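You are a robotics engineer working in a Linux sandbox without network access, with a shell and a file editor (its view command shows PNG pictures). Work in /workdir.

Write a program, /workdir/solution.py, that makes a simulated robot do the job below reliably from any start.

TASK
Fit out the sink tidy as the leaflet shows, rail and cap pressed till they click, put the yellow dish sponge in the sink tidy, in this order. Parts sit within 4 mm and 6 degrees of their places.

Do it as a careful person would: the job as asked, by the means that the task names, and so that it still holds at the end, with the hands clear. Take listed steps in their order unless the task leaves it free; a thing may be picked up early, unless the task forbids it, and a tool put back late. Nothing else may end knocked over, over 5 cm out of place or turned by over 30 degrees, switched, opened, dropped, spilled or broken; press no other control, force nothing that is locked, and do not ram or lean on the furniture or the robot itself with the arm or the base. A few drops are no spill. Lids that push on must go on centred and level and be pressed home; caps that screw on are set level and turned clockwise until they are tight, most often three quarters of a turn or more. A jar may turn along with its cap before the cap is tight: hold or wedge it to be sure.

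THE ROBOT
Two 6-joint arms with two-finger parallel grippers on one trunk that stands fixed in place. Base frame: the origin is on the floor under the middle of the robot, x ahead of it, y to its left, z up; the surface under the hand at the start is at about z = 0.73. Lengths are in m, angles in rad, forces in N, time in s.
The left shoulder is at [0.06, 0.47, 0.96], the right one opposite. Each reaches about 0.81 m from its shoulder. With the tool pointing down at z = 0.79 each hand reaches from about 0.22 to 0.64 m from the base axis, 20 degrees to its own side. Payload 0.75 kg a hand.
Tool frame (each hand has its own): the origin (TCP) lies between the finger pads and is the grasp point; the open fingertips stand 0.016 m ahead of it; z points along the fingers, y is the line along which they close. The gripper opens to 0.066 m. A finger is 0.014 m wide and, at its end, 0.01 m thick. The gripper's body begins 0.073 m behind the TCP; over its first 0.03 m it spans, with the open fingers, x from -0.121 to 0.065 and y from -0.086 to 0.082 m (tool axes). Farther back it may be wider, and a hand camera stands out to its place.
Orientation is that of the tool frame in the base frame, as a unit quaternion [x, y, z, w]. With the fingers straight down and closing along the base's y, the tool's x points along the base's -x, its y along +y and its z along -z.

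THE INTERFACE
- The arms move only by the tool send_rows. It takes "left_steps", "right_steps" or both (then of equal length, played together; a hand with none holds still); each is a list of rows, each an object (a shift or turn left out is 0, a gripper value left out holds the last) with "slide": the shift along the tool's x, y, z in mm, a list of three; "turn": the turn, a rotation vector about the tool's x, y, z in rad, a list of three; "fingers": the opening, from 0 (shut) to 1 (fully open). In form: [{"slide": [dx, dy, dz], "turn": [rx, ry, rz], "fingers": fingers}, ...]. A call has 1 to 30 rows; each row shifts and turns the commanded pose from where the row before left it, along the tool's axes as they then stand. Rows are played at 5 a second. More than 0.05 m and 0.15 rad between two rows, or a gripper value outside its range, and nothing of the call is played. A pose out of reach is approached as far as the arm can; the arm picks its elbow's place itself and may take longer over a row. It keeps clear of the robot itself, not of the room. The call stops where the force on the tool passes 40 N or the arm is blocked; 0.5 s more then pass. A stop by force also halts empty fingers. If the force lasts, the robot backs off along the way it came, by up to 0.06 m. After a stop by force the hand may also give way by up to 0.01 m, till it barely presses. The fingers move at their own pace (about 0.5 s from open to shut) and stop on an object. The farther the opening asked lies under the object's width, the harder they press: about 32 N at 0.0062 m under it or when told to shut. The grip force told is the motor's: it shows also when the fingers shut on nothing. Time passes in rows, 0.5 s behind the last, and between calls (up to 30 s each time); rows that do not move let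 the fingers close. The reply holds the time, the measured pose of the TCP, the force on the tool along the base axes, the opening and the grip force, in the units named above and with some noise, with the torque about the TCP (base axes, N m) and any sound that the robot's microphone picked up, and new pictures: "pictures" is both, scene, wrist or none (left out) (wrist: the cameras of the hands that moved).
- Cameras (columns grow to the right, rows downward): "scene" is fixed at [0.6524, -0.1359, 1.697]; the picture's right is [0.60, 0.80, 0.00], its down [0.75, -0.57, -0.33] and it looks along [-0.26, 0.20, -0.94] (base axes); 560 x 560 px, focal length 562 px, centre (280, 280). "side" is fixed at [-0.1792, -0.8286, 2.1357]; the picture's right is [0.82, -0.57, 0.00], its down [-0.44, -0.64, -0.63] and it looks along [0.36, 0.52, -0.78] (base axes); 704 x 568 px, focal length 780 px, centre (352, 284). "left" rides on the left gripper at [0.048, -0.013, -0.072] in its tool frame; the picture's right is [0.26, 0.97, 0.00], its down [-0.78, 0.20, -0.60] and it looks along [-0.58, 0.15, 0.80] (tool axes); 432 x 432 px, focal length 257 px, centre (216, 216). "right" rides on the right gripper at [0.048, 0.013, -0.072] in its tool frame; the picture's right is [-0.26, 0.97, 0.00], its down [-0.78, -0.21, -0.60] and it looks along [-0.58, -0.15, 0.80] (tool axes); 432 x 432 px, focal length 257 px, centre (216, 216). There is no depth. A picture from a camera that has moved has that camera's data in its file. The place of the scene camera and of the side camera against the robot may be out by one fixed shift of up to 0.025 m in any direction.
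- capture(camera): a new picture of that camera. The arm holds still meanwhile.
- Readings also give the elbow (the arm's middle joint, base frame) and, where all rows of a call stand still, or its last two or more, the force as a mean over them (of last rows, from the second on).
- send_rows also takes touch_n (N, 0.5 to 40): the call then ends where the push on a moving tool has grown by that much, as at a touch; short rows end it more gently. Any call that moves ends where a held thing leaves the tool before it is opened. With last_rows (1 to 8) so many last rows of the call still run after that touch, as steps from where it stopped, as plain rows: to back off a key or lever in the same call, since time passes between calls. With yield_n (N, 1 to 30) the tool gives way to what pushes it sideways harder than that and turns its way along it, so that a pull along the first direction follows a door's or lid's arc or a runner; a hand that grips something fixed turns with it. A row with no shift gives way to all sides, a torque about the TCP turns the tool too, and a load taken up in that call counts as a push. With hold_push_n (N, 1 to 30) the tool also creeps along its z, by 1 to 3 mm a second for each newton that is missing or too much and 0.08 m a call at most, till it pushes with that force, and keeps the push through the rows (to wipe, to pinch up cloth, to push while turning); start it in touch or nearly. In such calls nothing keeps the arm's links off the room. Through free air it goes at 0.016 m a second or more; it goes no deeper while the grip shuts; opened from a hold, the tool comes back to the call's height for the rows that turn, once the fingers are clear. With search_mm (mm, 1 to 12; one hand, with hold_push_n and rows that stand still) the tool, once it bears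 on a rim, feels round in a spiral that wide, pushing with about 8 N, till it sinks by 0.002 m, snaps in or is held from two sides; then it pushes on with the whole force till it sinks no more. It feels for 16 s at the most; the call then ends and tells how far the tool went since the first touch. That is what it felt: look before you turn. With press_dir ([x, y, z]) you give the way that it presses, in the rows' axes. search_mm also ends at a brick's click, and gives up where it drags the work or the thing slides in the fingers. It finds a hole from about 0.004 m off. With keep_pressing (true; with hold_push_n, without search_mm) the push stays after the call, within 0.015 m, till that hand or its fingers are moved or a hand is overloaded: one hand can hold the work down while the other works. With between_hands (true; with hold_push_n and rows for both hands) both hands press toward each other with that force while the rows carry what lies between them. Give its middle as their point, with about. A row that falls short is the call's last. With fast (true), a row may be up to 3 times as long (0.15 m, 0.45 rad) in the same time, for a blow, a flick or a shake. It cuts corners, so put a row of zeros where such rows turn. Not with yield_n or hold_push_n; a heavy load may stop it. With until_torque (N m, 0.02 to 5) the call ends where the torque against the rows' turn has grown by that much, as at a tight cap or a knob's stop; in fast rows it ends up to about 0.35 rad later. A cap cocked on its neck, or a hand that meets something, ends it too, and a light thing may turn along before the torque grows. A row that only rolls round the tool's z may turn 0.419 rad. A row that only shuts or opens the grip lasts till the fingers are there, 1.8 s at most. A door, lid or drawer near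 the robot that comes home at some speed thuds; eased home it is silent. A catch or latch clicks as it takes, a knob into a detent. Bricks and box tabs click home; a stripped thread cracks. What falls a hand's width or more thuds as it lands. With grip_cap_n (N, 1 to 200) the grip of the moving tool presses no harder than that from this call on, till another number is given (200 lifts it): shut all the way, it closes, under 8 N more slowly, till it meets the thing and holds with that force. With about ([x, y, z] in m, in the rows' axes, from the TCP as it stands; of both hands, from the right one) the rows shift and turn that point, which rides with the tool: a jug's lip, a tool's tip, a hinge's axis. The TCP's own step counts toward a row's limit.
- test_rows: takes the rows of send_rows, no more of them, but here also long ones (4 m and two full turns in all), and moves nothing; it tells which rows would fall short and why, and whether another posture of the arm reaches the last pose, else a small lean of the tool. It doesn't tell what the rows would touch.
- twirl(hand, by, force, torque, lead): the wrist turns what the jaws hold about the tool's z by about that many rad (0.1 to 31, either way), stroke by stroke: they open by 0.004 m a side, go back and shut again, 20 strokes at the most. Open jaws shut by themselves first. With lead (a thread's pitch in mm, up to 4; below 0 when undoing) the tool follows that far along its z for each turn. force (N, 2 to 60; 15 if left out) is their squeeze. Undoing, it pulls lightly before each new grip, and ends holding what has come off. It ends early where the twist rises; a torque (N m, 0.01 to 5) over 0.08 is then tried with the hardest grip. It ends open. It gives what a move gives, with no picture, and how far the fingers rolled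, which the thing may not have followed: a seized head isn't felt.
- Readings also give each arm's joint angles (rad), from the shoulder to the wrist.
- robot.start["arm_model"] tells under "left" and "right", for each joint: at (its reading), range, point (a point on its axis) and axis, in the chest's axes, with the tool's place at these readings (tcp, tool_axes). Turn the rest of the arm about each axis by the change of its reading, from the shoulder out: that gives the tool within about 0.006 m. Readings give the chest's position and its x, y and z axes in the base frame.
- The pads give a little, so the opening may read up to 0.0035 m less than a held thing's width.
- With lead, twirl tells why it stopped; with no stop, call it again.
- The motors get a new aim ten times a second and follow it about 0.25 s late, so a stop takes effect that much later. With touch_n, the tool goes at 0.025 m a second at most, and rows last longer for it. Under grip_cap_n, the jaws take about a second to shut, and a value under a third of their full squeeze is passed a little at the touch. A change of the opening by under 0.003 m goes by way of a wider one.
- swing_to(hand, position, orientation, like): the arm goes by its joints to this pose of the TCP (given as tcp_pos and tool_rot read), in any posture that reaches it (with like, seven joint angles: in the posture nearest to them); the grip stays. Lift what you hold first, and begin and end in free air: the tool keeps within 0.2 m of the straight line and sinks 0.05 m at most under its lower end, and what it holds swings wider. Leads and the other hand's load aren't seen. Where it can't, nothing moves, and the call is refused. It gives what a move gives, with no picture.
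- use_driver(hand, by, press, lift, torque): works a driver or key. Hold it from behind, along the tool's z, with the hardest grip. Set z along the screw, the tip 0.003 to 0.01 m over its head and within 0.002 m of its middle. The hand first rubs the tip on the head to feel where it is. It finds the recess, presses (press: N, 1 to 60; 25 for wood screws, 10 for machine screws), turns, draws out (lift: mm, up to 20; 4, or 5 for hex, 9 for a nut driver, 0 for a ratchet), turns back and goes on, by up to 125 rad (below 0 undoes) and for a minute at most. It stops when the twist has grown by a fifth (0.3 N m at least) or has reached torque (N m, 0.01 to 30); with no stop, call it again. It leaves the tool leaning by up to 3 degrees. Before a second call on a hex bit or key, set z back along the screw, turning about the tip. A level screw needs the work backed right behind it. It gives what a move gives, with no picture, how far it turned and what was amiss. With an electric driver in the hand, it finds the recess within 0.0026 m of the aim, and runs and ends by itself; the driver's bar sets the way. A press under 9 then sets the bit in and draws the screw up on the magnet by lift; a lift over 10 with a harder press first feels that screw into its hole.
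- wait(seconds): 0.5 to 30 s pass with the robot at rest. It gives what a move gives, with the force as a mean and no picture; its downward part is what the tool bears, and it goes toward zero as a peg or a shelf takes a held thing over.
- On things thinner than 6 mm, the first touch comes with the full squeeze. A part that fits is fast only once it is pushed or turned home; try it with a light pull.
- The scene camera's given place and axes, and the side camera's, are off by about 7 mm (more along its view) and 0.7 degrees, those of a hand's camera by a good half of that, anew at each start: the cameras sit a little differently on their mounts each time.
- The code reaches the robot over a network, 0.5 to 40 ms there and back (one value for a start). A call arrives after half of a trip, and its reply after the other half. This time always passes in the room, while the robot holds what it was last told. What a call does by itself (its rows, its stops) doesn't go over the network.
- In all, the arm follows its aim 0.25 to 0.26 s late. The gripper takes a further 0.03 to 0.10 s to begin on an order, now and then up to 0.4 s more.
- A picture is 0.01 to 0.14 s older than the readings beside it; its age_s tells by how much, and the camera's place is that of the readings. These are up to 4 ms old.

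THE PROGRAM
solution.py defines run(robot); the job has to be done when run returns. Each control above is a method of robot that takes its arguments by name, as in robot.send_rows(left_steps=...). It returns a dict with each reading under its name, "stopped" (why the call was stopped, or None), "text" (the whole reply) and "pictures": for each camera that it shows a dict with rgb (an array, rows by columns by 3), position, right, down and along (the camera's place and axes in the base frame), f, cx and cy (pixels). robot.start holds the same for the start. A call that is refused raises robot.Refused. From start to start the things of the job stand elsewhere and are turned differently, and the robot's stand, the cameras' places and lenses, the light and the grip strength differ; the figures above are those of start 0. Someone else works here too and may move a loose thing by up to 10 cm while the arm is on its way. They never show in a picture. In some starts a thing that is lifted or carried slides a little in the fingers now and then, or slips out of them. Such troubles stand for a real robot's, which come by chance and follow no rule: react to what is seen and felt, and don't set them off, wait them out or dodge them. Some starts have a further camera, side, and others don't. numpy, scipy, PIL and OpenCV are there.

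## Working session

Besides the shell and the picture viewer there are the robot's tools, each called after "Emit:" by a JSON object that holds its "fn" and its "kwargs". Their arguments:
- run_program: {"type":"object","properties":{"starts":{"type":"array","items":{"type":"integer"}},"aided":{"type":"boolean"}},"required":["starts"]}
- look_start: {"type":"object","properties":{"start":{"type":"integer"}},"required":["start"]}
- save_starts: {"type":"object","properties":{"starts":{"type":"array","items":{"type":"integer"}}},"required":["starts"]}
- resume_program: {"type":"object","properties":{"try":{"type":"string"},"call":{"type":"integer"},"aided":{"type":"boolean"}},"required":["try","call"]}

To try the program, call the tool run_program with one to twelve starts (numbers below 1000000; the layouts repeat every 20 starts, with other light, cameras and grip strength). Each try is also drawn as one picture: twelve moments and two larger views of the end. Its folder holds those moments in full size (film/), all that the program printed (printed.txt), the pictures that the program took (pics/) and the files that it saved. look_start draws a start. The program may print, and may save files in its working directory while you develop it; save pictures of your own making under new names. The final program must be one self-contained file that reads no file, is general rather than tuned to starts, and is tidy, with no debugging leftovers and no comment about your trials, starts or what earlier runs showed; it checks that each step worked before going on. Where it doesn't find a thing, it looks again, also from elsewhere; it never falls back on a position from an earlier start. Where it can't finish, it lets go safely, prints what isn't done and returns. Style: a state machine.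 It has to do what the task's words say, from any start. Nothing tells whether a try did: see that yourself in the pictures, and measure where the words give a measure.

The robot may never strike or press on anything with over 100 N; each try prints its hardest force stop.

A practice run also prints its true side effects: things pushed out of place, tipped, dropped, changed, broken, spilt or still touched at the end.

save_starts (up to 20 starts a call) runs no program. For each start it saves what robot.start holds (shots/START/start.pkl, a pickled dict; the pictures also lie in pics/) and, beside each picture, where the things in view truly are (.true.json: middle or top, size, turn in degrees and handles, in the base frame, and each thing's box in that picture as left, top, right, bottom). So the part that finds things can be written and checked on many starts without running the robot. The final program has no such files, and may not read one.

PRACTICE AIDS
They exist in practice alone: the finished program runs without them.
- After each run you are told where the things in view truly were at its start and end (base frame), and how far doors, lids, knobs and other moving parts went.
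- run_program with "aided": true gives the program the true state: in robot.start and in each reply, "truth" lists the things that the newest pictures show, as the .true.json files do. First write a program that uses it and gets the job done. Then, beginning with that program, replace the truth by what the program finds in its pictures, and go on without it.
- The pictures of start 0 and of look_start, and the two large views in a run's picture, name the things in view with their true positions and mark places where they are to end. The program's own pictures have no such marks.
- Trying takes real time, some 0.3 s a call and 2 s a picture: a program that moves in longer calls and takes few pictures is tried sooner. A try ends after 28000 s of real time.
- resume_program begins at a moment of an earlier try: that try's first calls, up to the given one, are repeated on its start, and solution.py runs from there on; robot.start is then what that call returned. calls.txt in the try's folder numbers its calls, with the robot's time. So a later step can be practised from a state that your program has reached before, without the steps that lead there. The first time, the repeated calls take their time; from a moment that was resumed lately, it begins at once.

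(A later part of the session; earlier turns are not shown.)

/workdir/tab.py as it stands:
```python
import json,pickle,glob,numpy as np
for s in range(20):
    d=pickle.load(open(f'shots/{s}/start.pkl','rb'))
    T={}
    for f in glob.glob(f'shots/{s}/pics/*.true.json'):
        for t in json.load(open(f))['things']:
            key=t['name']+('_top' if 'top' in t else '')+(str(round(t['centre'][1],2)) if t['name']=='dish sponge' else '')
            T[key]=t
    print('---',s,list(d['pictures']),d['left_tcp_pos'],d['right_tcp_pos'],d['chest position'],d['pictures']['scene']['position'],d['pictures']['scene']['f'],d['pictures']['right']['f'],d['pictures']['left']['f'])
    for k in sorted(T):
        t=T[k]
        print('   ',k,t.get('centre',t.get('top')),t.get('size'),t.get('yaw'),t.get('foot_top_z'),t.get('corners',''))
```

```bash
cd /workdir; mkdir -p dev; cat > dev/kin0.py <<'E'
import numpy as np, pickle, time
from scipy.spatial.transform import Rotation as Ro
np.set_printoptions(precision=2,suppress=True,linewidth=200)
def rot(v): return Ro.from_rotvec(v).as_matrix()
def pose(R=None,p=(0,0,0)):
    T=np.eye(4)
    if R is not None: T[:3,:3]=R
    T[:3,3]=p; return T
inv=np.linalg.inv
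def down(p,yaw=0,pitch=0,roll=0):
    return pose((Ro.from_euler('z',yaw,degrees=True)*Ro.from_euler('y',180-pitch,degrees=True)*Ro.from_euler('x',roll,degrees=True)).as_matrix(),p)
J=[0,1,3,4,5,6]
class Kin:
    def __init__(s,start,h):
        m=start['arm_model'][h]; c=np.array(start['chest position'])
        c=np.array([0,0,0.96])
        s.q0=np.array(m['at'])[J]; s.pt=np.array(m['point'])[J]+c; a=np.array(m['axis'])[J]; s.ax=a/np.linalg.norm(a,axis=1)[:,None]
        s.T0=pose(Ro.from_matrix(np.array(m['tool_axes']).T).as_matrix(),np.array(m['tcp'])+c)
    def fk(s,q,jac=False):
        T=np.eye(4);A=[];P=[]
        for i in range(6):
            A.append(T[:3,:3]@s.ax[i]);P.append(T[:3,:3]@s.pt[i]+T[:3,3])
            R=rot(s.ax[i]*(q[i]-s.q0[i]));T=T@pose(R,s.pt[i]-R@s.pt[i])
        T=T@s.T0
        if not jac: return T
        A=np.array(A);return T,np.vstack([np.cross(A,T[:3,3]-np.array(P)).T,A.T])
    def ik(s,T,q):
        q=np.array(q,float)
        for i in range(30):
            F,Jm=s.fk(q,True);e=np.r_[T[:3,3]-F[:3,3],Ro.from_matrix(T[:3,:3]@F[:3,:3].T).as_rotvec()]
            if abs(e).max()<1e-6:break
            d=np.linalg.solve(Jm.T@Jm+1e-6*np.eye(6),Jm.T@e);q+=d*min(1,0.3/abs(d).max())
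        return q
def meas(r,h): return pose(Ro.from_quat(r[h+'_tool_rot']).as_matrix(),r[h+'_tcp_pos'])
class Bot:
    def __init__(s,robot):
        s.r=robot;s.last=robot.start;s.log=[('start',robot.start,None)]
        s.cmd={h:meas(s.last,h) for h in('left','right')};s.kin={h:Kin(robot.start,h) for h in s.cmd}
    def rec(s,tag,r):
        if 'time_s' in r: s.last=r
        s.log.append((tag,r,{h:s.cmd[h].copy() for h in s.cmd}));return r
    def swing(s,h,T):
        r=s.r.swing_to(hand=h,position=list(T[:3,3]),orientation=list(Ro.from_matrix(T[:3,:3]).as_quat()));s.cmd[h]=T.copy();return s.rec('swing',r)
    def go(s,h,Ts,step=0.03,fingers=None,hold=0,tag='go',**kw):
        rows=[];A=s.cmd[h]
        if not isinstance(Ts,list):Ts=[Ts]
        for T in Ts:
            v=Ro.from_matrix(A[:3,:3].T@T[:3,:3]).as_rotvec();d=T[:3,3]-A[:3,3]
            n=max(1,int(np.ceil(max(np.linalg.norm(d)/step,np.linalg.norm(v)/0.14))));R=A[:3,:3]
            for i in range(n):
                rows.append({'slide':list(R.T@d/n*1000),'turn':list(v/n)});R=R@rot(v/n)
            A=T
        rows+=[{'slide':[0,0,0]} for i in range(hold)]
        if fingers is not None: rows[0]['fingers']=fingers
        s.cmd[h]=A.copy()
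        while rows:
            r=s.r.send_rows(**{h+'_steps':rows[:30]},**(kw if len(rows)<=30 else {}));rows=rows[30:]
        return s.rec(tag,r)
    def save(s,n='log.pkl'): pickle.dump(s.log,open(n,'wb'))
E
cat dev/kin0.py > solution.py; cat >> solution.py <<'E'
def run(robot):
    b=Bot(robot);h='right'
    b.go('left',down((0.3,0.45,1.05),-20))
    b.rec('scene',robot.capture(camera='scene'))
    def shot(T,tag):
        r=b.go(h,T,hold=1,pictures='wrist',tag=tag)
        if r['stopped']:print(tag,r['stopped'])
    b.go(h,down((0.35,-0.05,0.98)))
    for p,yaw,pitch in [((0.30,0.03,0.92),0,0),((0.33,0.03,0.88),0,-15),((0.36,0.04,0.85),0,-30),((0.30,0.0,0.82),0,0),((0.30,0.08,0.82),0,0),((0.38,-0.02,0.79),0,0),((0.38,0.12,0.79),0,-10),((0.40,0.05,0.85),0,-10),
        ((0.36,-0.03,0.88),50,0),((0.36,-0.05,0.86),90,0),((0.38,-0.05,0.80),90,0),((0.36,0.05,0.90),120,0),((0.42,0.05,0.90),160,0),((0.36,0.05,0.92),60,0),((0.33,0.08,0.90),-45,0),((0.35,0.1,0.9),-80,0),
        ((0.42,0.05,0.92),0,0),((0.46,0.07,0.85),0,0),((0.50,-0.03,0.86),80,0),((0.51,0.0,0.82),60,10),((0.48,-0.02,0.82),0,10)]:
        shot(down(p,yaw,pitch),'tidy')
    b.go(h,down((0.45,-0.03,0.97)))
    for p,yaw,pitch in [((0.40,-0.19,0.95),15,0),((0.44,-0.2,0.89),20,0),((0.42,-0.2,0.83),20,15),((0.42,-0.2,0.93),20,0),((0.50,-0.26,0.91),90,0),((0.6,-0.3,0.92),50,0),((0.62,-0.28,0.82),50,10),((0.6,-0.3,0.94),50,0),
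        ((0.28,-0.28,0.94),60,0),((0.28,-0.25,0.87),80,0),((0.28,-0.38,0.85),80,0),((0.30,-0.35,0.77),80,0),((0.30,-0.37,0.78),80,25),((0.29,-0.28,0.80),80,25)]:
        shot(down(p,yaw,pitch),'parts')
    b.go(h,down((0.3,-0.35,0.97),60))
    b.save()
E
```

```text
(no output)
```

Emit:
{"fn": "run_program", "kwargs": {"starts": [2]}}

```text
start 2: the program ran to its end; ended at 70 s after 40 calls; force stops 0; side effects: none; picture: runs/004_start2/film.png
truly, at the start (base frame, m): sink tidy middle [0.353, 0.044, 0.748], turned -94.0 degrees; drain grid middle [0.519, 0.09, 0.76], turned -90.0 degrees; soap bottle middle [0.287, -0.173, 0.783], turned -168.0 degrees; pot brush middle [0.666, -0.216, 0.769], turned -129.0 degrees; cloth rail middle [0.513, -0.187, 0.799], turned -68.0 degrees; soap cap middle [0.313, -0.318, 0.743], turned -173.0 degrees; dish sponge middle [0.403, 0.328, 0.75]; sink tidy top [0.348, 0.076, 0.741], turned -94.0 degrees; steel bowl middle [0.393, 0.369, 0.767], turned -77.0 degrees; dish sponge middle [0.384, 0.41, 0.75]; rail block middle [0.513, -0.187, 0.75], turned -68.0 degrees; leaflet middle [0.699, 0.116, 0.863], turned -87.0 degrees
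truly, at the end (base frame, m): sink tidy middle [0.353, 0.044, 0.748], turned -94.0 degrees; drain grid middle [0.519, 0.09, 0.76], turned -90.0 degrees; soap bottle middle [0.287, -0.173, 0.783], turned -168.0 degrees; pot brush middle [0.666, -0.216, 0.769], turned -129.0 degrees; cloth rail middle [0.513, -0.187, 0.799], turned -68.0 degrees; soap cap middle [0.313, -0.318, 0.743], turned -173.0 degrees; dish sponge middle [0.403, 0.328, 0.75]; sink tidy top [0.348, 0.076, 0.741], turned -94.0 degrees; dish sponge middle [0.384, 0.41, 0.75]; steel bowl middle [0.393, 0.369, 0.767], turned -77.0 degrees; rail block middle [0.513, -0.187, 0.75], turned -68.0 degrees
```

```bash
cd /workdir; ls runs/004_start2 ; cat > dev/mont.py <<'E'
import sys,cv2,numpy as np
def montage(ims,out='v/m.png',cols=4,size=None,labels=None,rgb=True):
    ims=[im if size is None else cv2.resize(im,(size,int(size*im.shape[0]/im.shape[1])),interpolation=cv2.INTER_CUBIC if size>im.shape[1] else cv2.INTER_AREA) for im in ims]
    h=max(i.shape[0] for i in ims);w=max(i.shape[1] for i in ims);rows=(len(ims)+cols-1)//cols
    W=np.zeros((rows*h,min(cols,len(ims))*w,3),'u1')
    for k,im in enumerate(ims):
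        im=im.copy()
        if im.ndim==2: im=np.dstack([im]*3)
        cv2.putText(im,str(k if labels is None else labels[k]),(4,16),0,0.5,(255,0,0) if rgb else (0,0,255),1)
        W[k//cols*h:k//cols*h+im.shape[0],k%cols*w:k%cols*w+im.shape[1]]=im
    cv2.imwrite(out,W[...,::-1] if rgb else W)
if __name__=='__main__':
    import os
    fs=sys.argv[3:]
    montage([cv2.imread(f) for f in fs],cols=int(sys.argv[1]),size=int(sys.argv[2]) or None,labels=[os.path.basename(f)[:-4] for f in fs],rgb=False)
E
python3 dev/mont.py 6 330 $(ls runs/004_start2/pics/*right.png | tail -n +2)
```

```text
calls.txt
film
film.png
log.pkl
pics
printed.txt
solution.py
```

View /workdir/v/m.png

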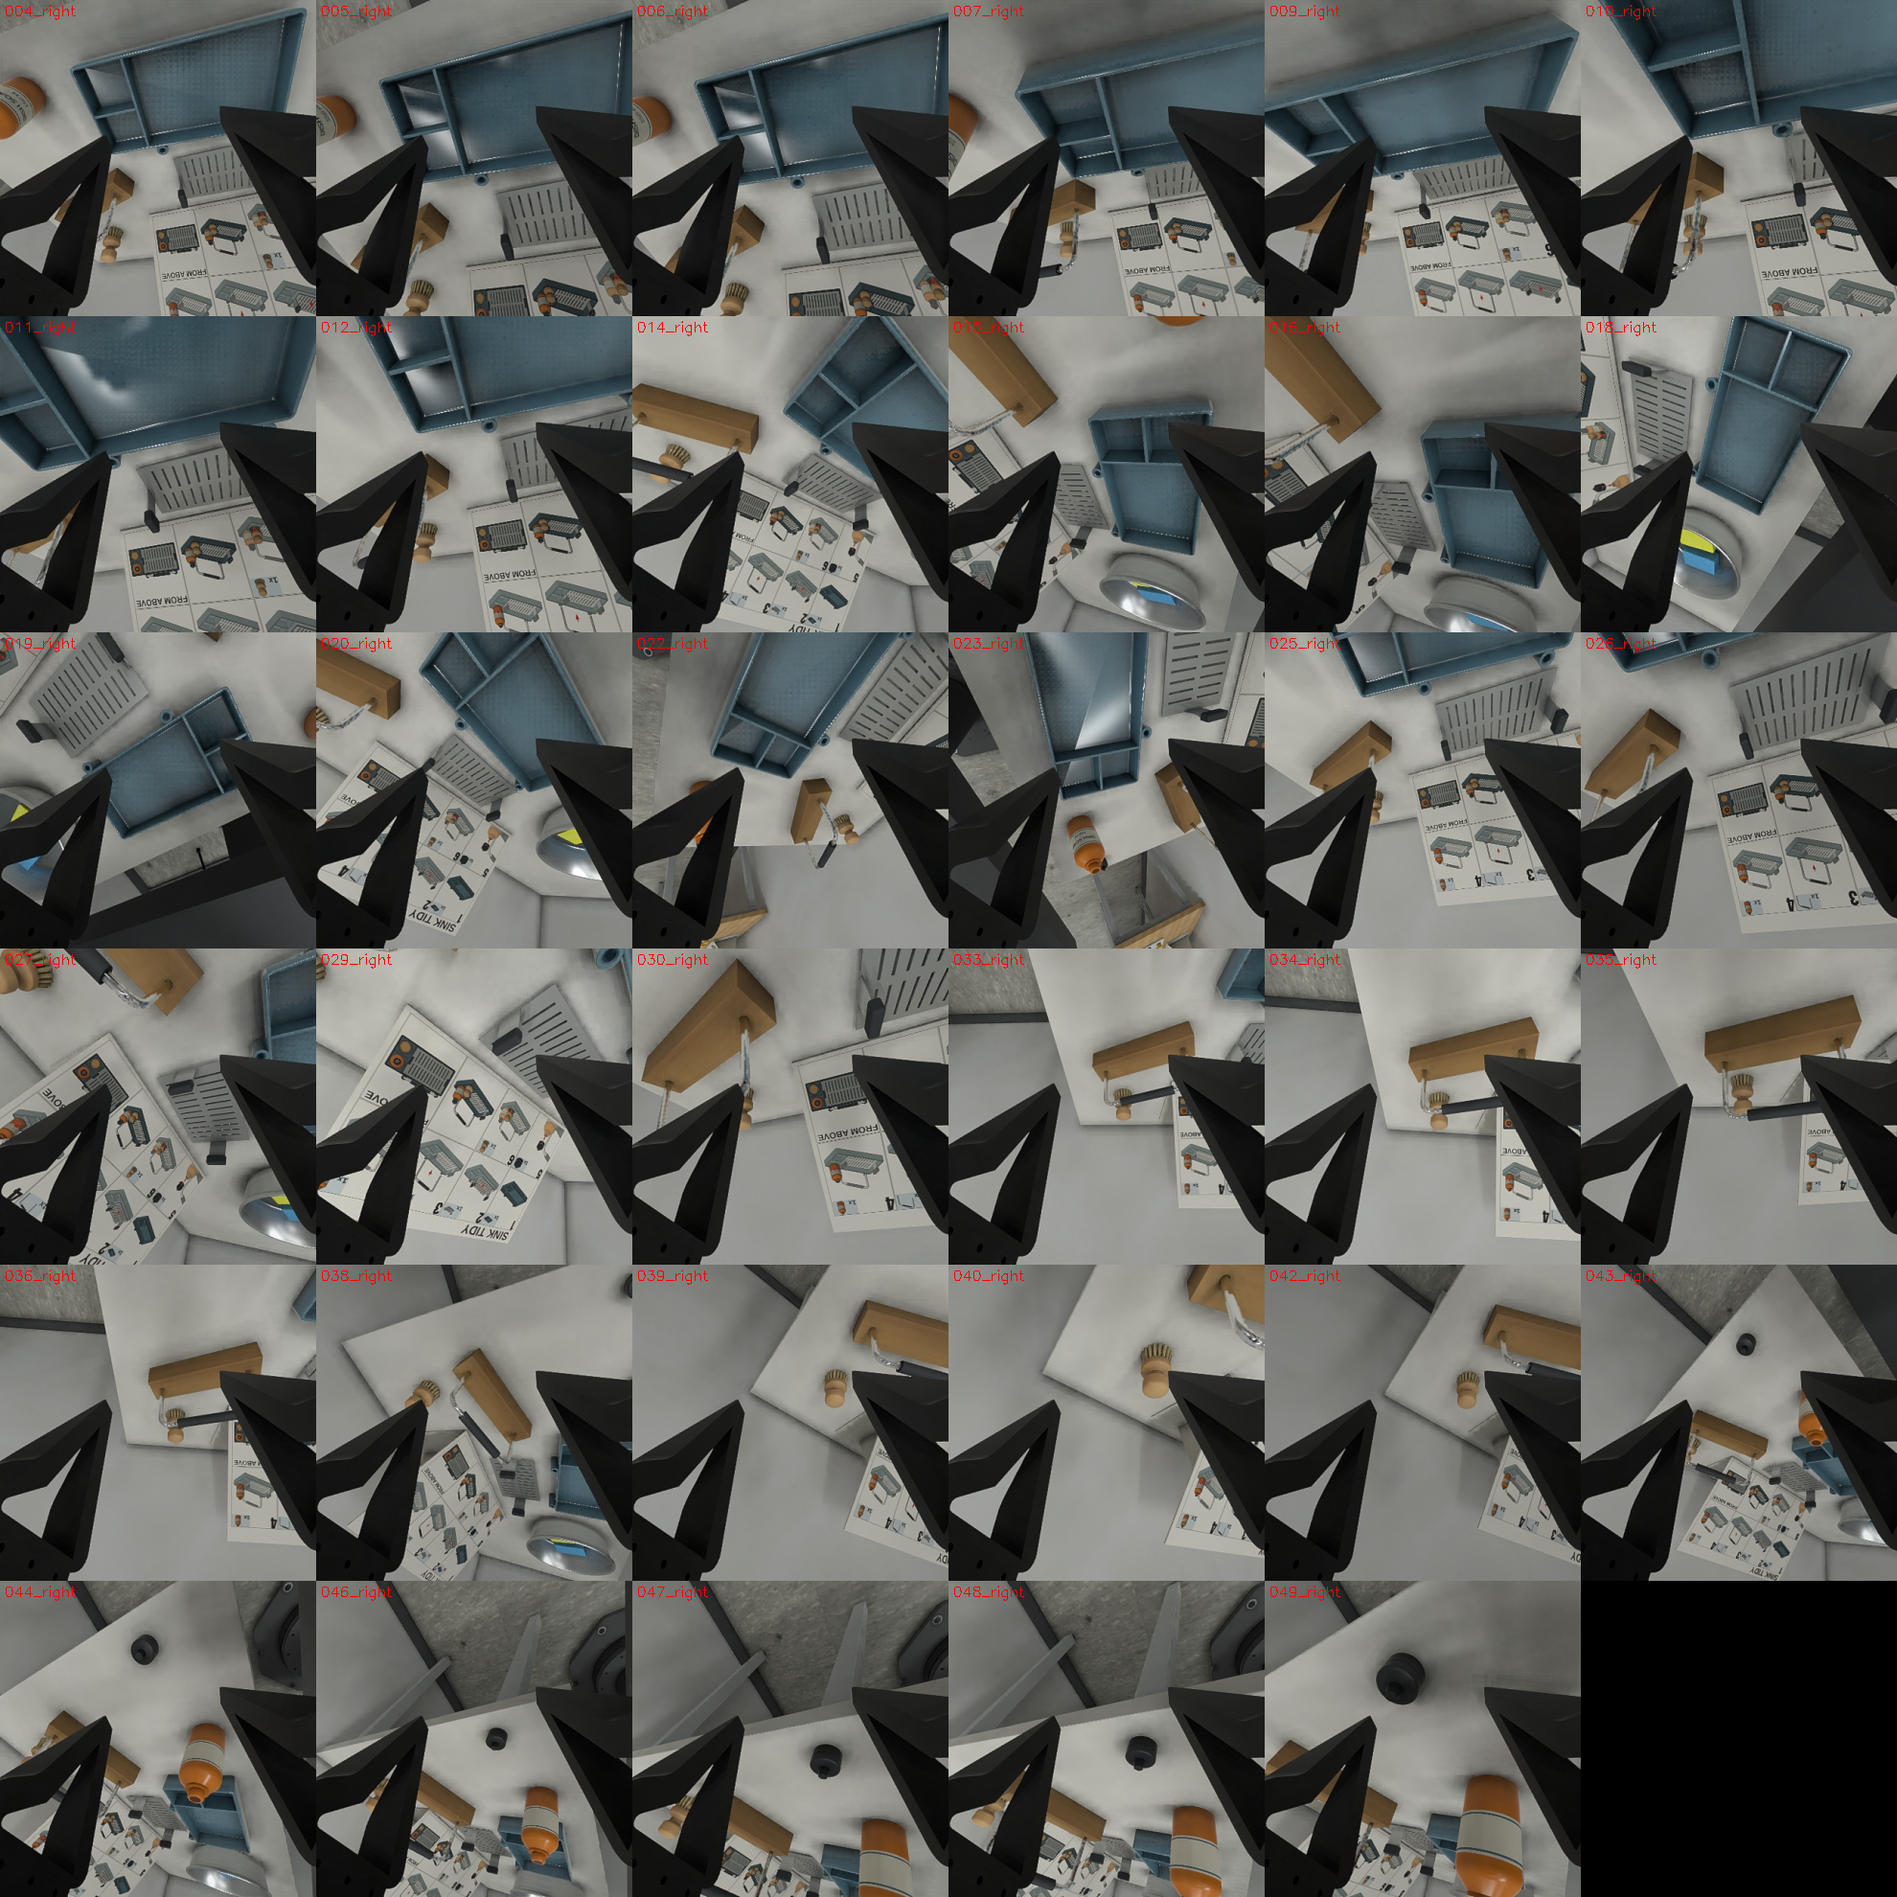

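```bash
cd /workdir; P=runs/004_start2/pics; python3 dev/mont.py 2 864 $P/010_right.png $P/016_right.png $P/026_right.png $P/049_right.png; python3 - <<'E'
import sys;sys.path.insert(0,'dev')
from kin0 import *
L=pickle.load(open('runs/004_start2/log.pkl','rb'))
k=Kin(L[0][1],'right')
np.set_printoptions(precision=1)
for tag,r,c in L[3:]:
    q=np.array(r['right_joint angles'])[J];M=meas(r,'right');qc=k.ik(c['right'],q)
    print(tag,(M[:3,3]-c['right'][:3,3])*1e3,'fk',(k.fk(q)[:3,3]-M[:3,3])*1e3,'dq',np.round((q-qc)*1e3),'q',np.round(q*57.3))
E
```

```text
go [ 1.2 -3.3  0.4] fk [-0.4  0.4  0.4] dq [-4. -8. 11. -1. -2. -4.] q [55. 32. 59.  0. 90. 55.]
tidy [ 1.6 -1.5  1.9] fk [-0.1  0.2 -0.4] dq [-2.  0. -5. -4.  8. -5.] q [64. 45. 46. -0. 89. 64.]
tidy [1.5 0.  2.4] fk [-0.3 -0.1 -0.1] dq [  3.   4. -19. -14.  10.   5.] q [ 57.  66.  15.  12. 107.  60.]
tidy [-29.5 -10.3  29.2] fk [-0.7  0.  -0.4] dq [  96.  -89.    0. -175.  -83.   73.] q [ 57.  65.  17.  13. 106.  60.]
tidy [-18.9 -11.1   7.7] fk [-0.2  0.7  0.3] dq [ 123. -120.  222. -303. -163.  275.] q [ 70.  37.  81. -17.  58.  79.]
tidy [-16.5 -13.   16. ] fk [-0.3 -0.3 -0.2] dq [ 108. -276.  515. -279. -304.  191.] q [ 73.  52.  52. -16.  73.  77.]
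tidy [-15.6 -11.3  28. ] fk [-0.2 -0.1 -0.5] dq [  98. -189.  291. -279. -202.  245.] q [ 60.  41.  76. -16.  57.  69.]
tidy [-12.  -55.6  50.8] fk [ 0.2 -0.  -0.2] dq [  60.  -84.    0. -258.  -72.   54.] q [63. 69. 16. -8. 90. 63.]
tidy [-36.9 -55.9  28.4] fk [ 0.3 -0.1 -0. ] dq [  92. -373.  600. -265. -386.  117.] q [59. 43. 59. -8. 75. 61.]
tidy [-40.7 -55.6  20.4] fk [-0.5  0.1 -0.4] dq [ 129. -343.  555. -340. -322.  306.] q [ 63.  21.  94. -19.  58.  23.]
tidy [-38.7 -54.   21.3] fk [-0.   0.3 -0.3] dq [ 124. -324.  518. -358. -319.  326.] q [ 62.  20. 101. -21.  53. -17.]
tidy [-20.9 -56.9  37.6] fk [-0.2 -0.5 -0.1] dq [  75. -330.  511. -376. -322.  326.] q [ 57.  27.  99. -22.  47. -19.]
tidy [-49.8 -60.1  25.3] fk [-0.5  0.2 -0.3] dq [ 139. -666. 1200. -320. -637.  238.] q [ 68.  31.  73. -18.  70. -46.]
tidy [-54.8 -56.1  44.7] fk [-0.6  0.1 -0.7] dq [ 127. -399.  600. -299. -340.  182.] q [ 63.  36.  60. -17.  76. -94.]
tidy [-53.6 -55.4  14.9] fk [ 0.1 -0.3 -0.1] dq [ 149. -650. 1200. -319. -643.  226.] q [ 69.  32.  70. -18.  73.  13.]
tidy [-45.7 -58.2  15.6] fk [-0.7  0.2  0.5] dq [ 143. -643. 1200. -324. -642.  223.] q [ 72.  36.  66. -19.  73. 122.]
tidy [-50.5 -55.8  22.5] fk [-0.4 -0.1 -0.4] dq [ 142. -353.  600. -315. -343.  180.] q [ 71.  42.  54. -18.  78. 153.]
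tidy [-60.1 -53.3  32.5] fk [ 0.2  0.3 -0. ] dq [ 135. -383.  600. -291. -348.  176.] q [ 63.  37.  58. -17.  78.  65.]
tidy [-40.9 -57.4  60.3] fk [-0.3  0.6  0.5] dq [  85. -404.  600. -269. -355.  122.] q [ 59.  49.  43. -16.  79.  60.]
tidy [-44.2 -51.6  62.2] fk [ 0.1 -0.7 -0.3] dq [  75. -723. 1200. -258. -665.  155.] q [ 49.  35.  67. -15.  68. -26.]
tidy [-33.6 -51.6  83. ] fk [0.1 0.2 0.8] dq [  59. -740. 1200. -290. -679.  140.] q [ 49.  36.  70. -14.  52.  -6.]
tidy [-28.  -56.8  58.5] fk [ 0.1 -0.1 -0. ] dq [  59. -494.  808. -357. -449.  291.] q [ 53.  34.  79. -28.  52.  67.]
go [-75.3 -58.   36. ] fk [-0.  -0.2 -0.1] dq [ 146. -723. 1200. -282. -625.  197.] q [ 57.  21.  74. -16.  77.  60.]
parts [-66.3 -55.3  34.6] fk [ 0.  -0.2 -0.4] dq [ 124. -445.  497. -260. -267.  230.] q [ 47.  -7. 115. -15.  60.  38.]
parts [-53.7 -58.4  49. ] fk [0.2 0.3 0.4] dq [  56. -441.  506. -250. -307.  196.] q [ 39.   1. 114. -14.  51.  27.]
parts [-27.  -56.   53.2] fk [-0.1 -0.5 -0.7] dq [  31. -328.  394. -642. -230.  590.] q [ 41.   4. 130. -45.  23.  59.]
parts [-61.6 -60.9  34. ] fk [0.3 0.2 0.2] dq [  80. -441.  513. -248. -292.  204.] q [ 41.  -4. 116. -14.  56.  28.]
parts [-64.1 -55.6  67.3] fk [-0.3 -0.  -0.5] dq [   5. -499.  533. -147. -316.   70.] q [ 26.   1. 107.  -8.  56. -61.]
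parts [-71.4 -54.8  96.7] fk [0.1 0.2 0.8] dq [ -36. -638.  776.  -73. -442.  -27.] q [ 15.  13.  83.  -4.  67. -34.]
parts [-37.2 -53.3 113.8] fk [ 0.2 -0.6  0.2] dq [ -58. -515.  587.  -35. -383.  -78.] q [ 14.  23.  87.   4.  44. -40.]
parts [-76.6 -57.9  84.7] fk [ 0.  -0.2  0.1] dq [ -40. -661.  852.  -72. -479.  -22.] q [ 15.  12.  83.  -4.  69. -34.]
parts [-56.1 -56.1  -1.3] fk [0.2 0.3 0.4] dq [ 208. -433.  400. -302. -161.  358.] q [ 53. -33. 145. -17.  56.   1.]
parts [-34.2 -54.1   3.6] fk [-0.2  0.3 -0.2] dq [ 148. -309.  381. -423. -240.  480.] q [ 54. -14. 147. -24.  38.  -8.]
parts [-28.1 -40.7   3.7] fk [-0.4 -0.2 -0. ] dq [ -42. -339.  333. -208. -295.  135.] q [ 20. -25. 161. -12.  27. -50.]
parts [ -6.8 -44.8  13.2] fk [ 0.1  0.1 -0. ] dq [  -56.  -169.   298. -1214.  -351.  1147.] q [ 23.   4. 156. -70.   7.  12.]
parts [ -3.7 -23.4   4.5] fk [-0.1  0.1 -0.1] dq [ 257. -135.  155.  616.  508. -459.] q [ 19.   4. 156. -83.   1.  21.]
parts [ -2.  -26.8 -26.4] fk [-0.1  0.4 -0.2] dq [  274.    44.    81. -2372.  -237.  2529.] q [ 42.  11. 149. -75.   9.  36.]
go [-51.5  30.9 -24.1] fk [-0.   0.1 -0. ] dq [ 536.   42.  115. -412.   52.  741.] q [ 57. -12. 129. -24.  74.   9.]
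```

View /workdir/v/m.png

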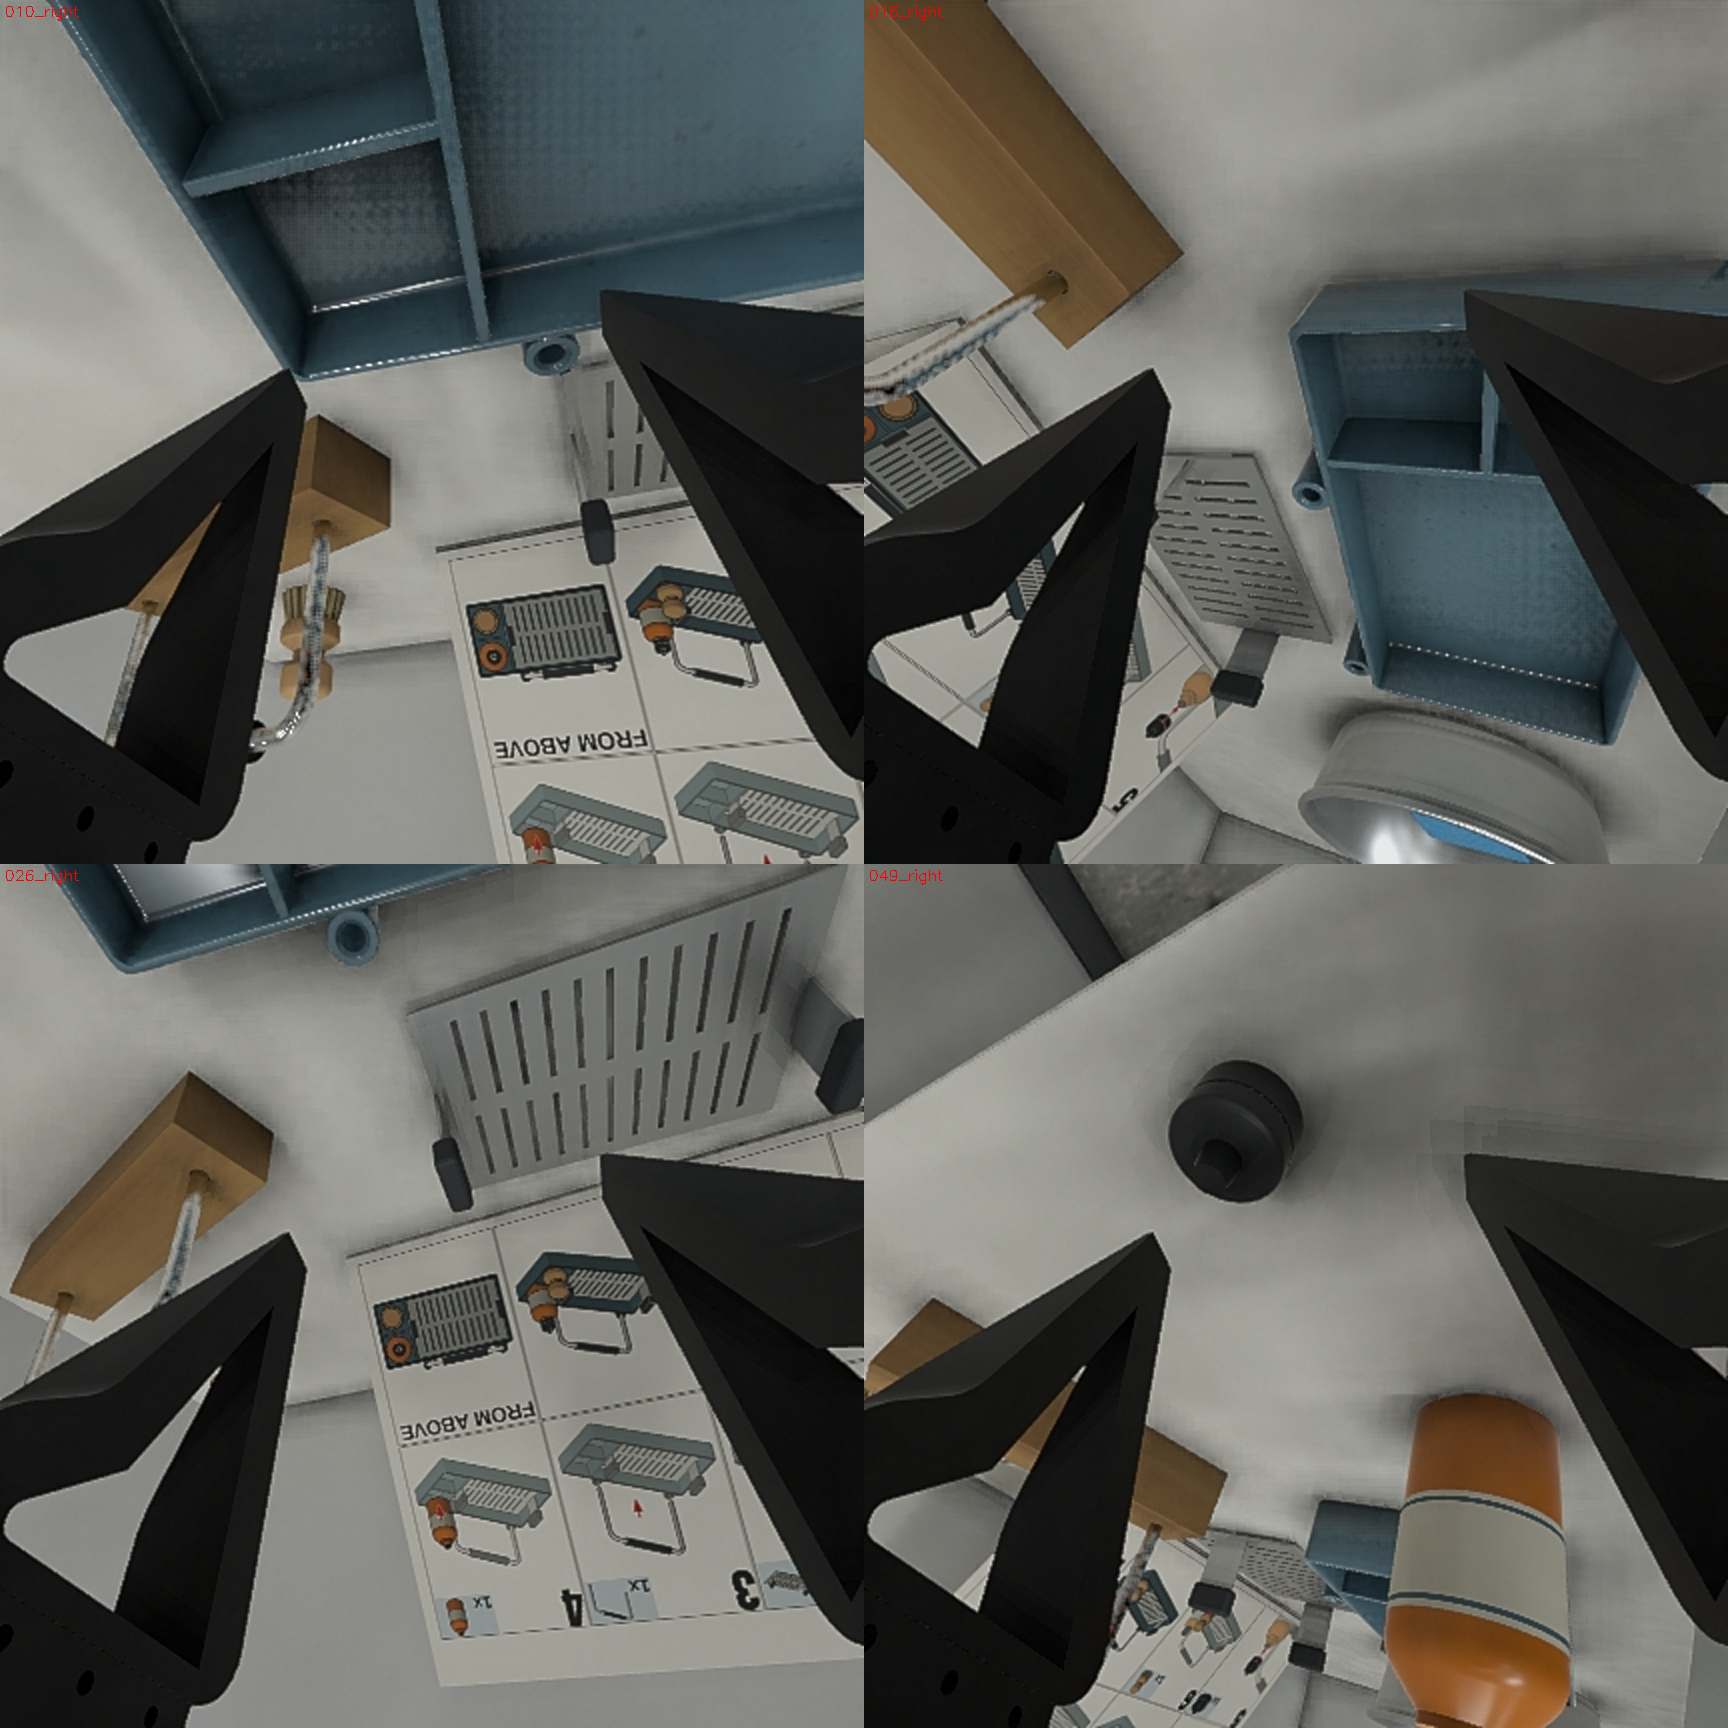

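```bash
cd /workdir; cat > dev/ov0.py <<'E'
import sys;sys.path.insert(0,'dev')
from kin0 import *
from mont import montage
import cv2
L=pickle.load(open('runs/004_start2/log.pkl','rb'))
def camT(c): return pose(np.array([c['right'],c['down'],c['along']]).T,c['position'])
def proj(c,T,P):
    Q=(P-T[:3,3])@T[:3,:3];return Q[:,:2]/Q[:,2:]*c['f']+[c['cx'],c['cy']]
O=pose(rot([0,0,np.radians(-94)]),[0.353,0.044,0.73])@pose(None,[0,-0.008,0])
ims=[]
for i in [2,4,5,9,13,15,16,17,18,19]:
    r=L[i][1];c=list(r['pictures'].values())[0];im=c['rgb'].copy();T=camT(c)
    if i>2: print(np.round(inv(meas(r,'right'))@T,4)[:3].ravel().tolist())
    for z in(0,0.036):
        P=np.array([[x*.128,y*.066,z] for x,y in[(1,1),(1,-1),(-1,-1),(-1,1)]])@O[:3,:3].T+O[:3,3]
        cv2.polylines(im,[np.int32(proj(c,T,P)*16)],True,(255,0,0),1,cv2.LINE_AA,4)
    ims.append(im)
montage(ims,cols=5,size=380)
E
python3 dev/ov0.py
```

```text
[-0.2571, -0.7758, -0.5763, 0.0479, 0.9665, -0.2072, -0.1522, 0.0124, -0.0013, -0.5961, 0.8029, -0.0729]
[-0.2565, -0.7752, -0.5772, 0.0481, 0.9666, -0.2059, -0.153, 0.012, -0.0003, -0.5972, 0.8021, -0.0729]
[-0.2547, -0.7755, -0.5777, 0.0479, 0.967, -0.2045, -0.1519, 0.0122, -0.0002, -0.5974, 0.802, -0.0731]
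[-0.2565, -0.7764, -0.5756, 0.0481, 0.9665, -0.2059, -0.1532, 0.0124, 0.0005, -0.5957, 0.8033, -0.0729]
[-0.2563, -0.776, -0.5764, 0.0485, 0.9666, -0.2066, -0.1517, 0.0124, -0.0013, -0.5959, 0.803, -0.0729]
[-0.2581, -0.7756, -0.5759, 0.0485, 0.9661, -0.2068, -0.1544, 0.0133, 0.0007, -0.5963, 0.8029, -0.0731]
[-0.2565, -0.7752, -0.5772, 0.0484, 0.9665, -0.2056, -0.1534, 0.0122, 0.0002, -0.5972, 0.802, -0.0726]
[-0.2563, -0.7751, -0.5775, 0.0474, 0.9666, -0.2059, -0.1526, 0.0125, -0.0005, -0.5973, 0.802, -0.0729]
[-0.2553, -0.7759, -0.5768, 0.0475, 0.9669, -0.205, -0.152, 0.013, -0.0004, -0.5964, 0.8026, -0.0728]
```

View /workdir/v/m.png

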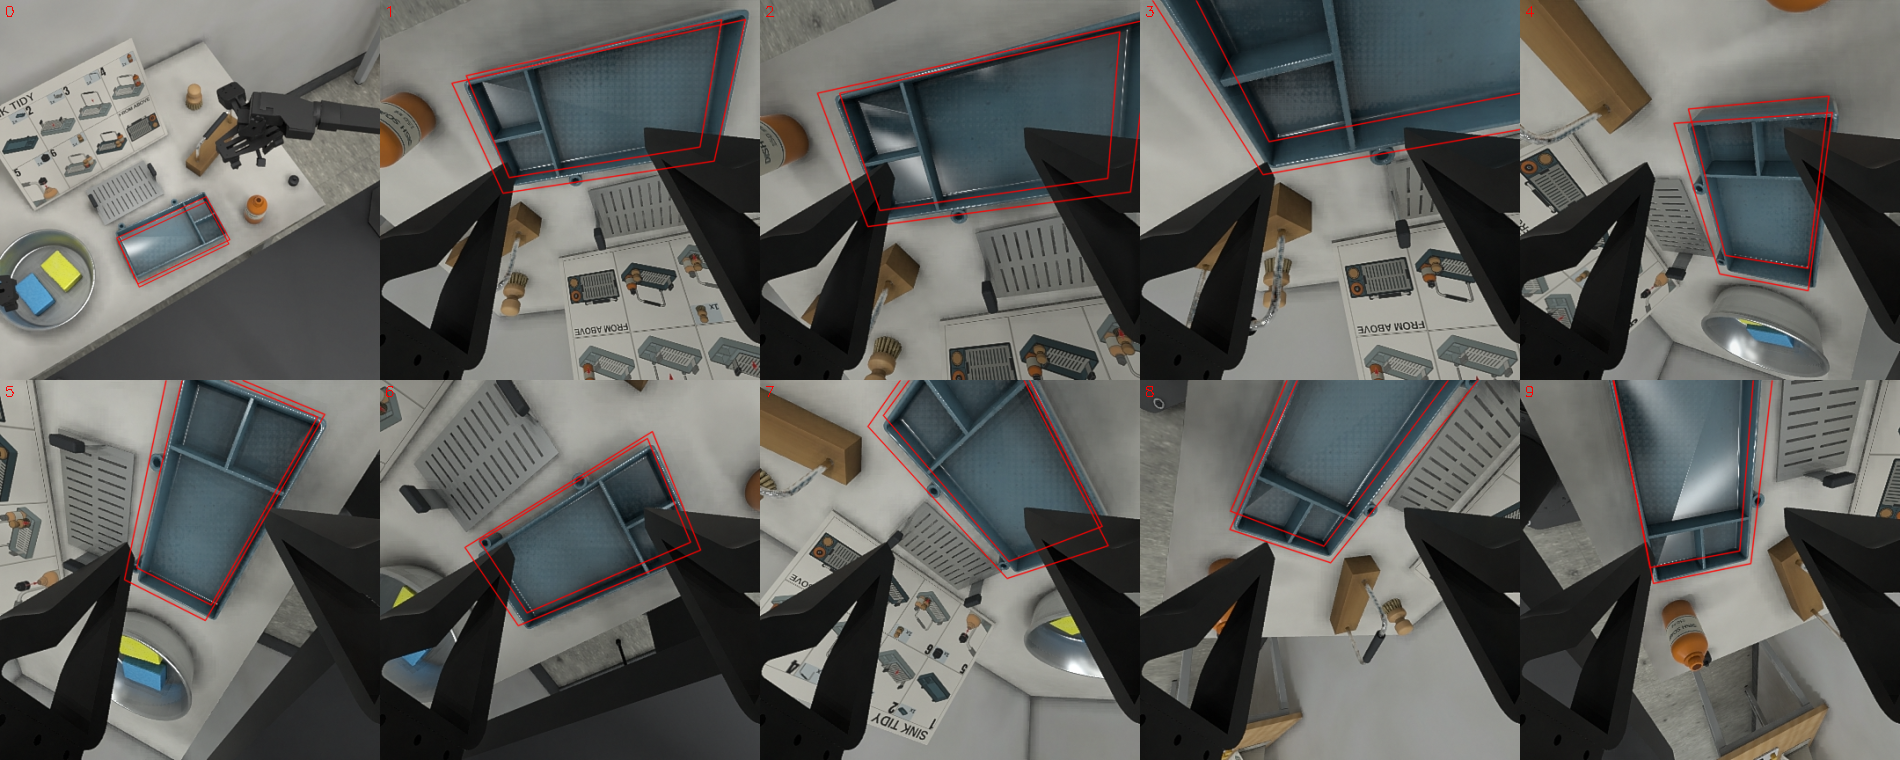

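```bash
cd /workdir
cat > dev/kin.py <<'E'
import numpy as np, pickle, time, cv2
from scipy.spatial.transform import Rotation as Ro
np.set_printoptions(precision=2,suppress=True,linewidth=200)
def rot(v): return cv2.Rodrigues(np.asarray(v,float))[0]
def rotvec(R): return Ro.from_matrix(R[:3,:3]).as_rotvec()
def pose(R=None,p=(0,0,0)):
    T=np.eye(4)
    if R is not None: T[:3,:3]=R
    T[:3,3]=p; return T
inv=np.linalg.inv
def Rx(a): c,s=np.cos(a),np.sin(a);return np.array([[1,0,0],[0,c,-s],[0,s,c]])
def Ry(a): c,s=np.cos(a),np.sin(a);return np.array([[c,0,s],[0,1,0],[-s,0,c]])
def Rz(a): c,s=np.cos(a),np.sin(a);return np.array([[c,-s,0],[s,c,0],[0,0,1]])
D=np.pi/180
def down(p,yaw=0,pitch=0,roll=0): return pose(Rz(yaw*D)@Ry(np.pi-pitch*D)@Rx(roll*D),p)
def camT(c): return pose(np.array([c['right'],c['down'],c['along']]).T,c['position'])
J=[0,1,3,4,5,6]
RC=np.array([[0,0,1],[0,1,0],[-1,0,0.]])
class Kin:
    L1=np.hypot(.3,.06);A1=np.arctan2(.06,.3);L2=.3;L3=.1997
    def __init__(s,h):
        s.S=np.array([.06,.47 if h=='left' else -.47,.96]);s.sg=np.array([-1,1,1,-1,1,-1]) if h=='left' else np.ones(6)
    def fk(s,q,jac=False):
        R0=Rz(q[0]);E=s.S+R0@Ry(q[1]+s.A1)@[0,0,s.L1];R2=R0@Ry(q[1]+q[2]-np.pi/2);W=E+R2[:,0]*s.L2
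        R3=R2@Rx(q[3]);R4=R3@Ry(q[4]);R5=R4@Rx(q[5]);T=pose(R5@RC,W+R5[:,0]*s.L3)
        if not jac:return T
        A=np.array([[0,0,1],R0[:,1],R0[:,1],R2[:,0],R3[:,1],R4[:,0]]);P=np.array([s.S,s.S,E,W,W,W])
        return T,np.vstack([np.cross(A,T[:3,3]-P).T,A.T])
    def ik(s,T):
        W=T[:3,3]-T[:3,2]*s.L3-s.S;d=np.linalg.norm(W)
        if d>s.L1+s.L2-1e-4:return None
        q0=np.arctan2(W[1],W[0]);q1=np.arccos(W[2]/d)-np.arccos((s.L1**2+d*d-s.L2**2)/(2*s.L1*d))-s.A1
        q2=np.pi-np.arccos((s.L1**2+s.L2**2-d*d)/(2*s.L1*s.L2))+s.A1
        M=(Rz(q0)@Ry(q1+q2-np.pi/2)).T@T[:3,:3]@RC.T
        q4=np.arccos(np.clip(M[0,0],-1,1));q3=np.arctan2(M[1,0],-M[2,0]);q5=np.arctan2(M[0,1],M[0,2])
        return np.array([q0,q1,q2,q3,q4,q5])
    def ok(s,T):
        q=s.ik(T)
        return q is not None and q[1]<1.17 and 0.45<q[2]<3 and abs(q[3])<1.9 and .25<q[4]<2.1 and abs(q[5])<2.95
    def read(s,r,h): return np.array(r[h+'_joint angles'])[J]*s.sg
def meas(r,h): return pose(Ro.from_quat(r[h+'_tool_rot']).as_matrix(),r[h+'_tcp_pos'])
class Bot:
    def __init__(s,robot):
        s.r=robot;s.last=robot.start;s.log=[('start',robot.start,None,None)]
        s.cmd={h:meas(s.last,h) for h in('left','right')};s.kin={h:Kin(h) for h in s.cmd}
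    def rec(s,tag,r,h=None):
        if 'time_s' in r: s.last=r
        s.log.append((tag,r,{h:s.cmd[h].copy() for h in s.cmd},h));return r
    def swing(s,h,T):
        r=s.r.swing_to(hand=h,position=list(T[:3,3]),orientation=list(Ro.from_matrix(T[:3,:3]).as_quat()));s.cmd[h]=T.copy();return s.rec('swing',r,h)
    def go(s,h,Ts,step=0.03,fingers=None,hold=0,tag='go',**kw):
        rows=[];A=s.cmd[h];k=s.kin[h]
        if not isinstance(Ts,list):Ts=[Ts]
        for T in Ts:
            if not k.ok(T): print('unreachable',T[:3,3],k.ik(T));return None
            qa,qb=k.ik(A),k.ik(T)
            n=max(1,int(np.ceil(max(np.linalg.norm(T[:3,3]-A[:3,3])/step,1.3*np.linalg.norm(rotvec(inv(A)@T))/0.14,abs(qa-qb).max()/.14))))
            for i in range(n):
                B=k.fk(qa+(qb-qa)*(i+1)/n);d=inv(A)@B
                rows.append({'slide':list(d[:3,3]*1000),'turn':list(rotvec(d))});A=B
        rows+=[{'slide':[0,0,0]} for i in range(hold)]
        if fingers is not None: rows[0]['fingers']=fingers
        s.cmd[h]=A.copy()
        while rows:
            r=s.r.send_rows(**{h+'_steps':rows[:30]},**(kw if len(rows)<=30 else {}));rows=rows[30:]
        return s.rec(tag,r,h)
    def save(s,n='log.pkl'): pickle.dump(s.log,open(n,'wb'))
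E
python3 - <<'E'
import sys;sys.path.insert(0,'dev')
from kin import *
L=pickle.load(open('runs/004_start2/log.pkl','rb'))
for h in('left','right'):
  k=Kin(h)
  for i in (0,1,5,9,15,20):
    r=L[i][1];M=meas(r,h);q=k.read(r,h);print(h,(k.fk(q)[:3,3]-M[:3,3])*1e3,(k.ik(M)-q)*1e3)
E
cat dev/kin.py > solution.py; cat >> solution.py <<'E'
def run(robot):
    b=Bot(robot);rng=np.random.default_rng(int(robot.start['pictures']['scene']['f']))
    T={t['name']:t for t in robot.start['truth'] if 'centre' in t}
    c=np.array(T['sink tidy']['centre'])
    b.swing('left',down((0.3,0.45,1.05),-20));b.swing('right',down((0.3,-0.45,1.05),20))
    b.rec('scene',robot.capture(camera='scene'));b.rec('scene',robot.capture(camera='side'))
    for h,sg in(('right',1),('left',-1)):
        k=b.kin[h];n=0;H=b.cmd[h].copy();poses=[]
        while n<14:
            yaw=sg*rng.uniform(-60,120);X=down((0,0,0),yaw,rng.uniform(-25,25),rng.uniform(-25,25))
            X[:3,3]=c+rng.uniform(-.04,.04,3)-X[:3,:3]@np.array([-.2,0,1])*rng.uniform(.12,.22)
            if k.ok(X) and X[2,3]>.87 and X[0,3]<c[0]+.08 and -sg*X[1,3]>-sg*c[1]-.08: poses.append(X);n+=1
        poses.sort(key=lambda X:k.ik(X)[5])
        for X in poses:
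            b.go(h,X,hold=1,pictures='wrist',tag='cal')
            for j in range(5):
                Y=pose(None,rng.normal(0,.006,3))@X@pose(rot(rng.normal(0,.015,3)))
                b.go(h,Y,tag='small')
        b.go(h,H)
    b.save()
E
```

```text
left [ 0.36 -0.01 -0.02] [-0.83 -0.57  0.73  0.52  0.37  0.37]
left [ 0.91 -0.2   0.47] [ 1.45 -2.06  3.22 -1.14  0.3   0.6 ]
left [0.39 0.06 0.01] [-0.39 -2.3   1.89  0.03 -1.13 -0.28]
left [ 0.09 -0.09  0.29] [ 0.33 -1.31  2.04  0.03 -2.26 -1.55]
left [0.52 0.1  0.2 ] [ 0.87 -1.93  2.22 -1.79 -0.63 -0.92]
left [0.27 0.33 0.08] [ 0.01 -1.02  1.09 -1.78 -0.41 -1.78]
right [0.02 0.53 0.37] [-0.33 -0.35  1.74 -0.9   0.25  0.69]
right [ 0.02  0.57 -0.04] [-0.38 -2.12  2.84 -0.94 -1.44  0.65]
right [-0.27  0.07 -0.48] [-0.27 -1.18  0.57 -0.62 -0.34  1.68]
right [-0.18  0.16 -0.75] [-0.23 -1.94  1.09 -0.71 -0.15  2.82]
right [-0.32  0.47 -0.44] [-0.58 -3.62  5.13 -1.51 -4.61  1.28]
right [ 0.23  0.66 -0.25] [ 0.61 -1.7   2.42 -2.2   1.18  1.97]
```

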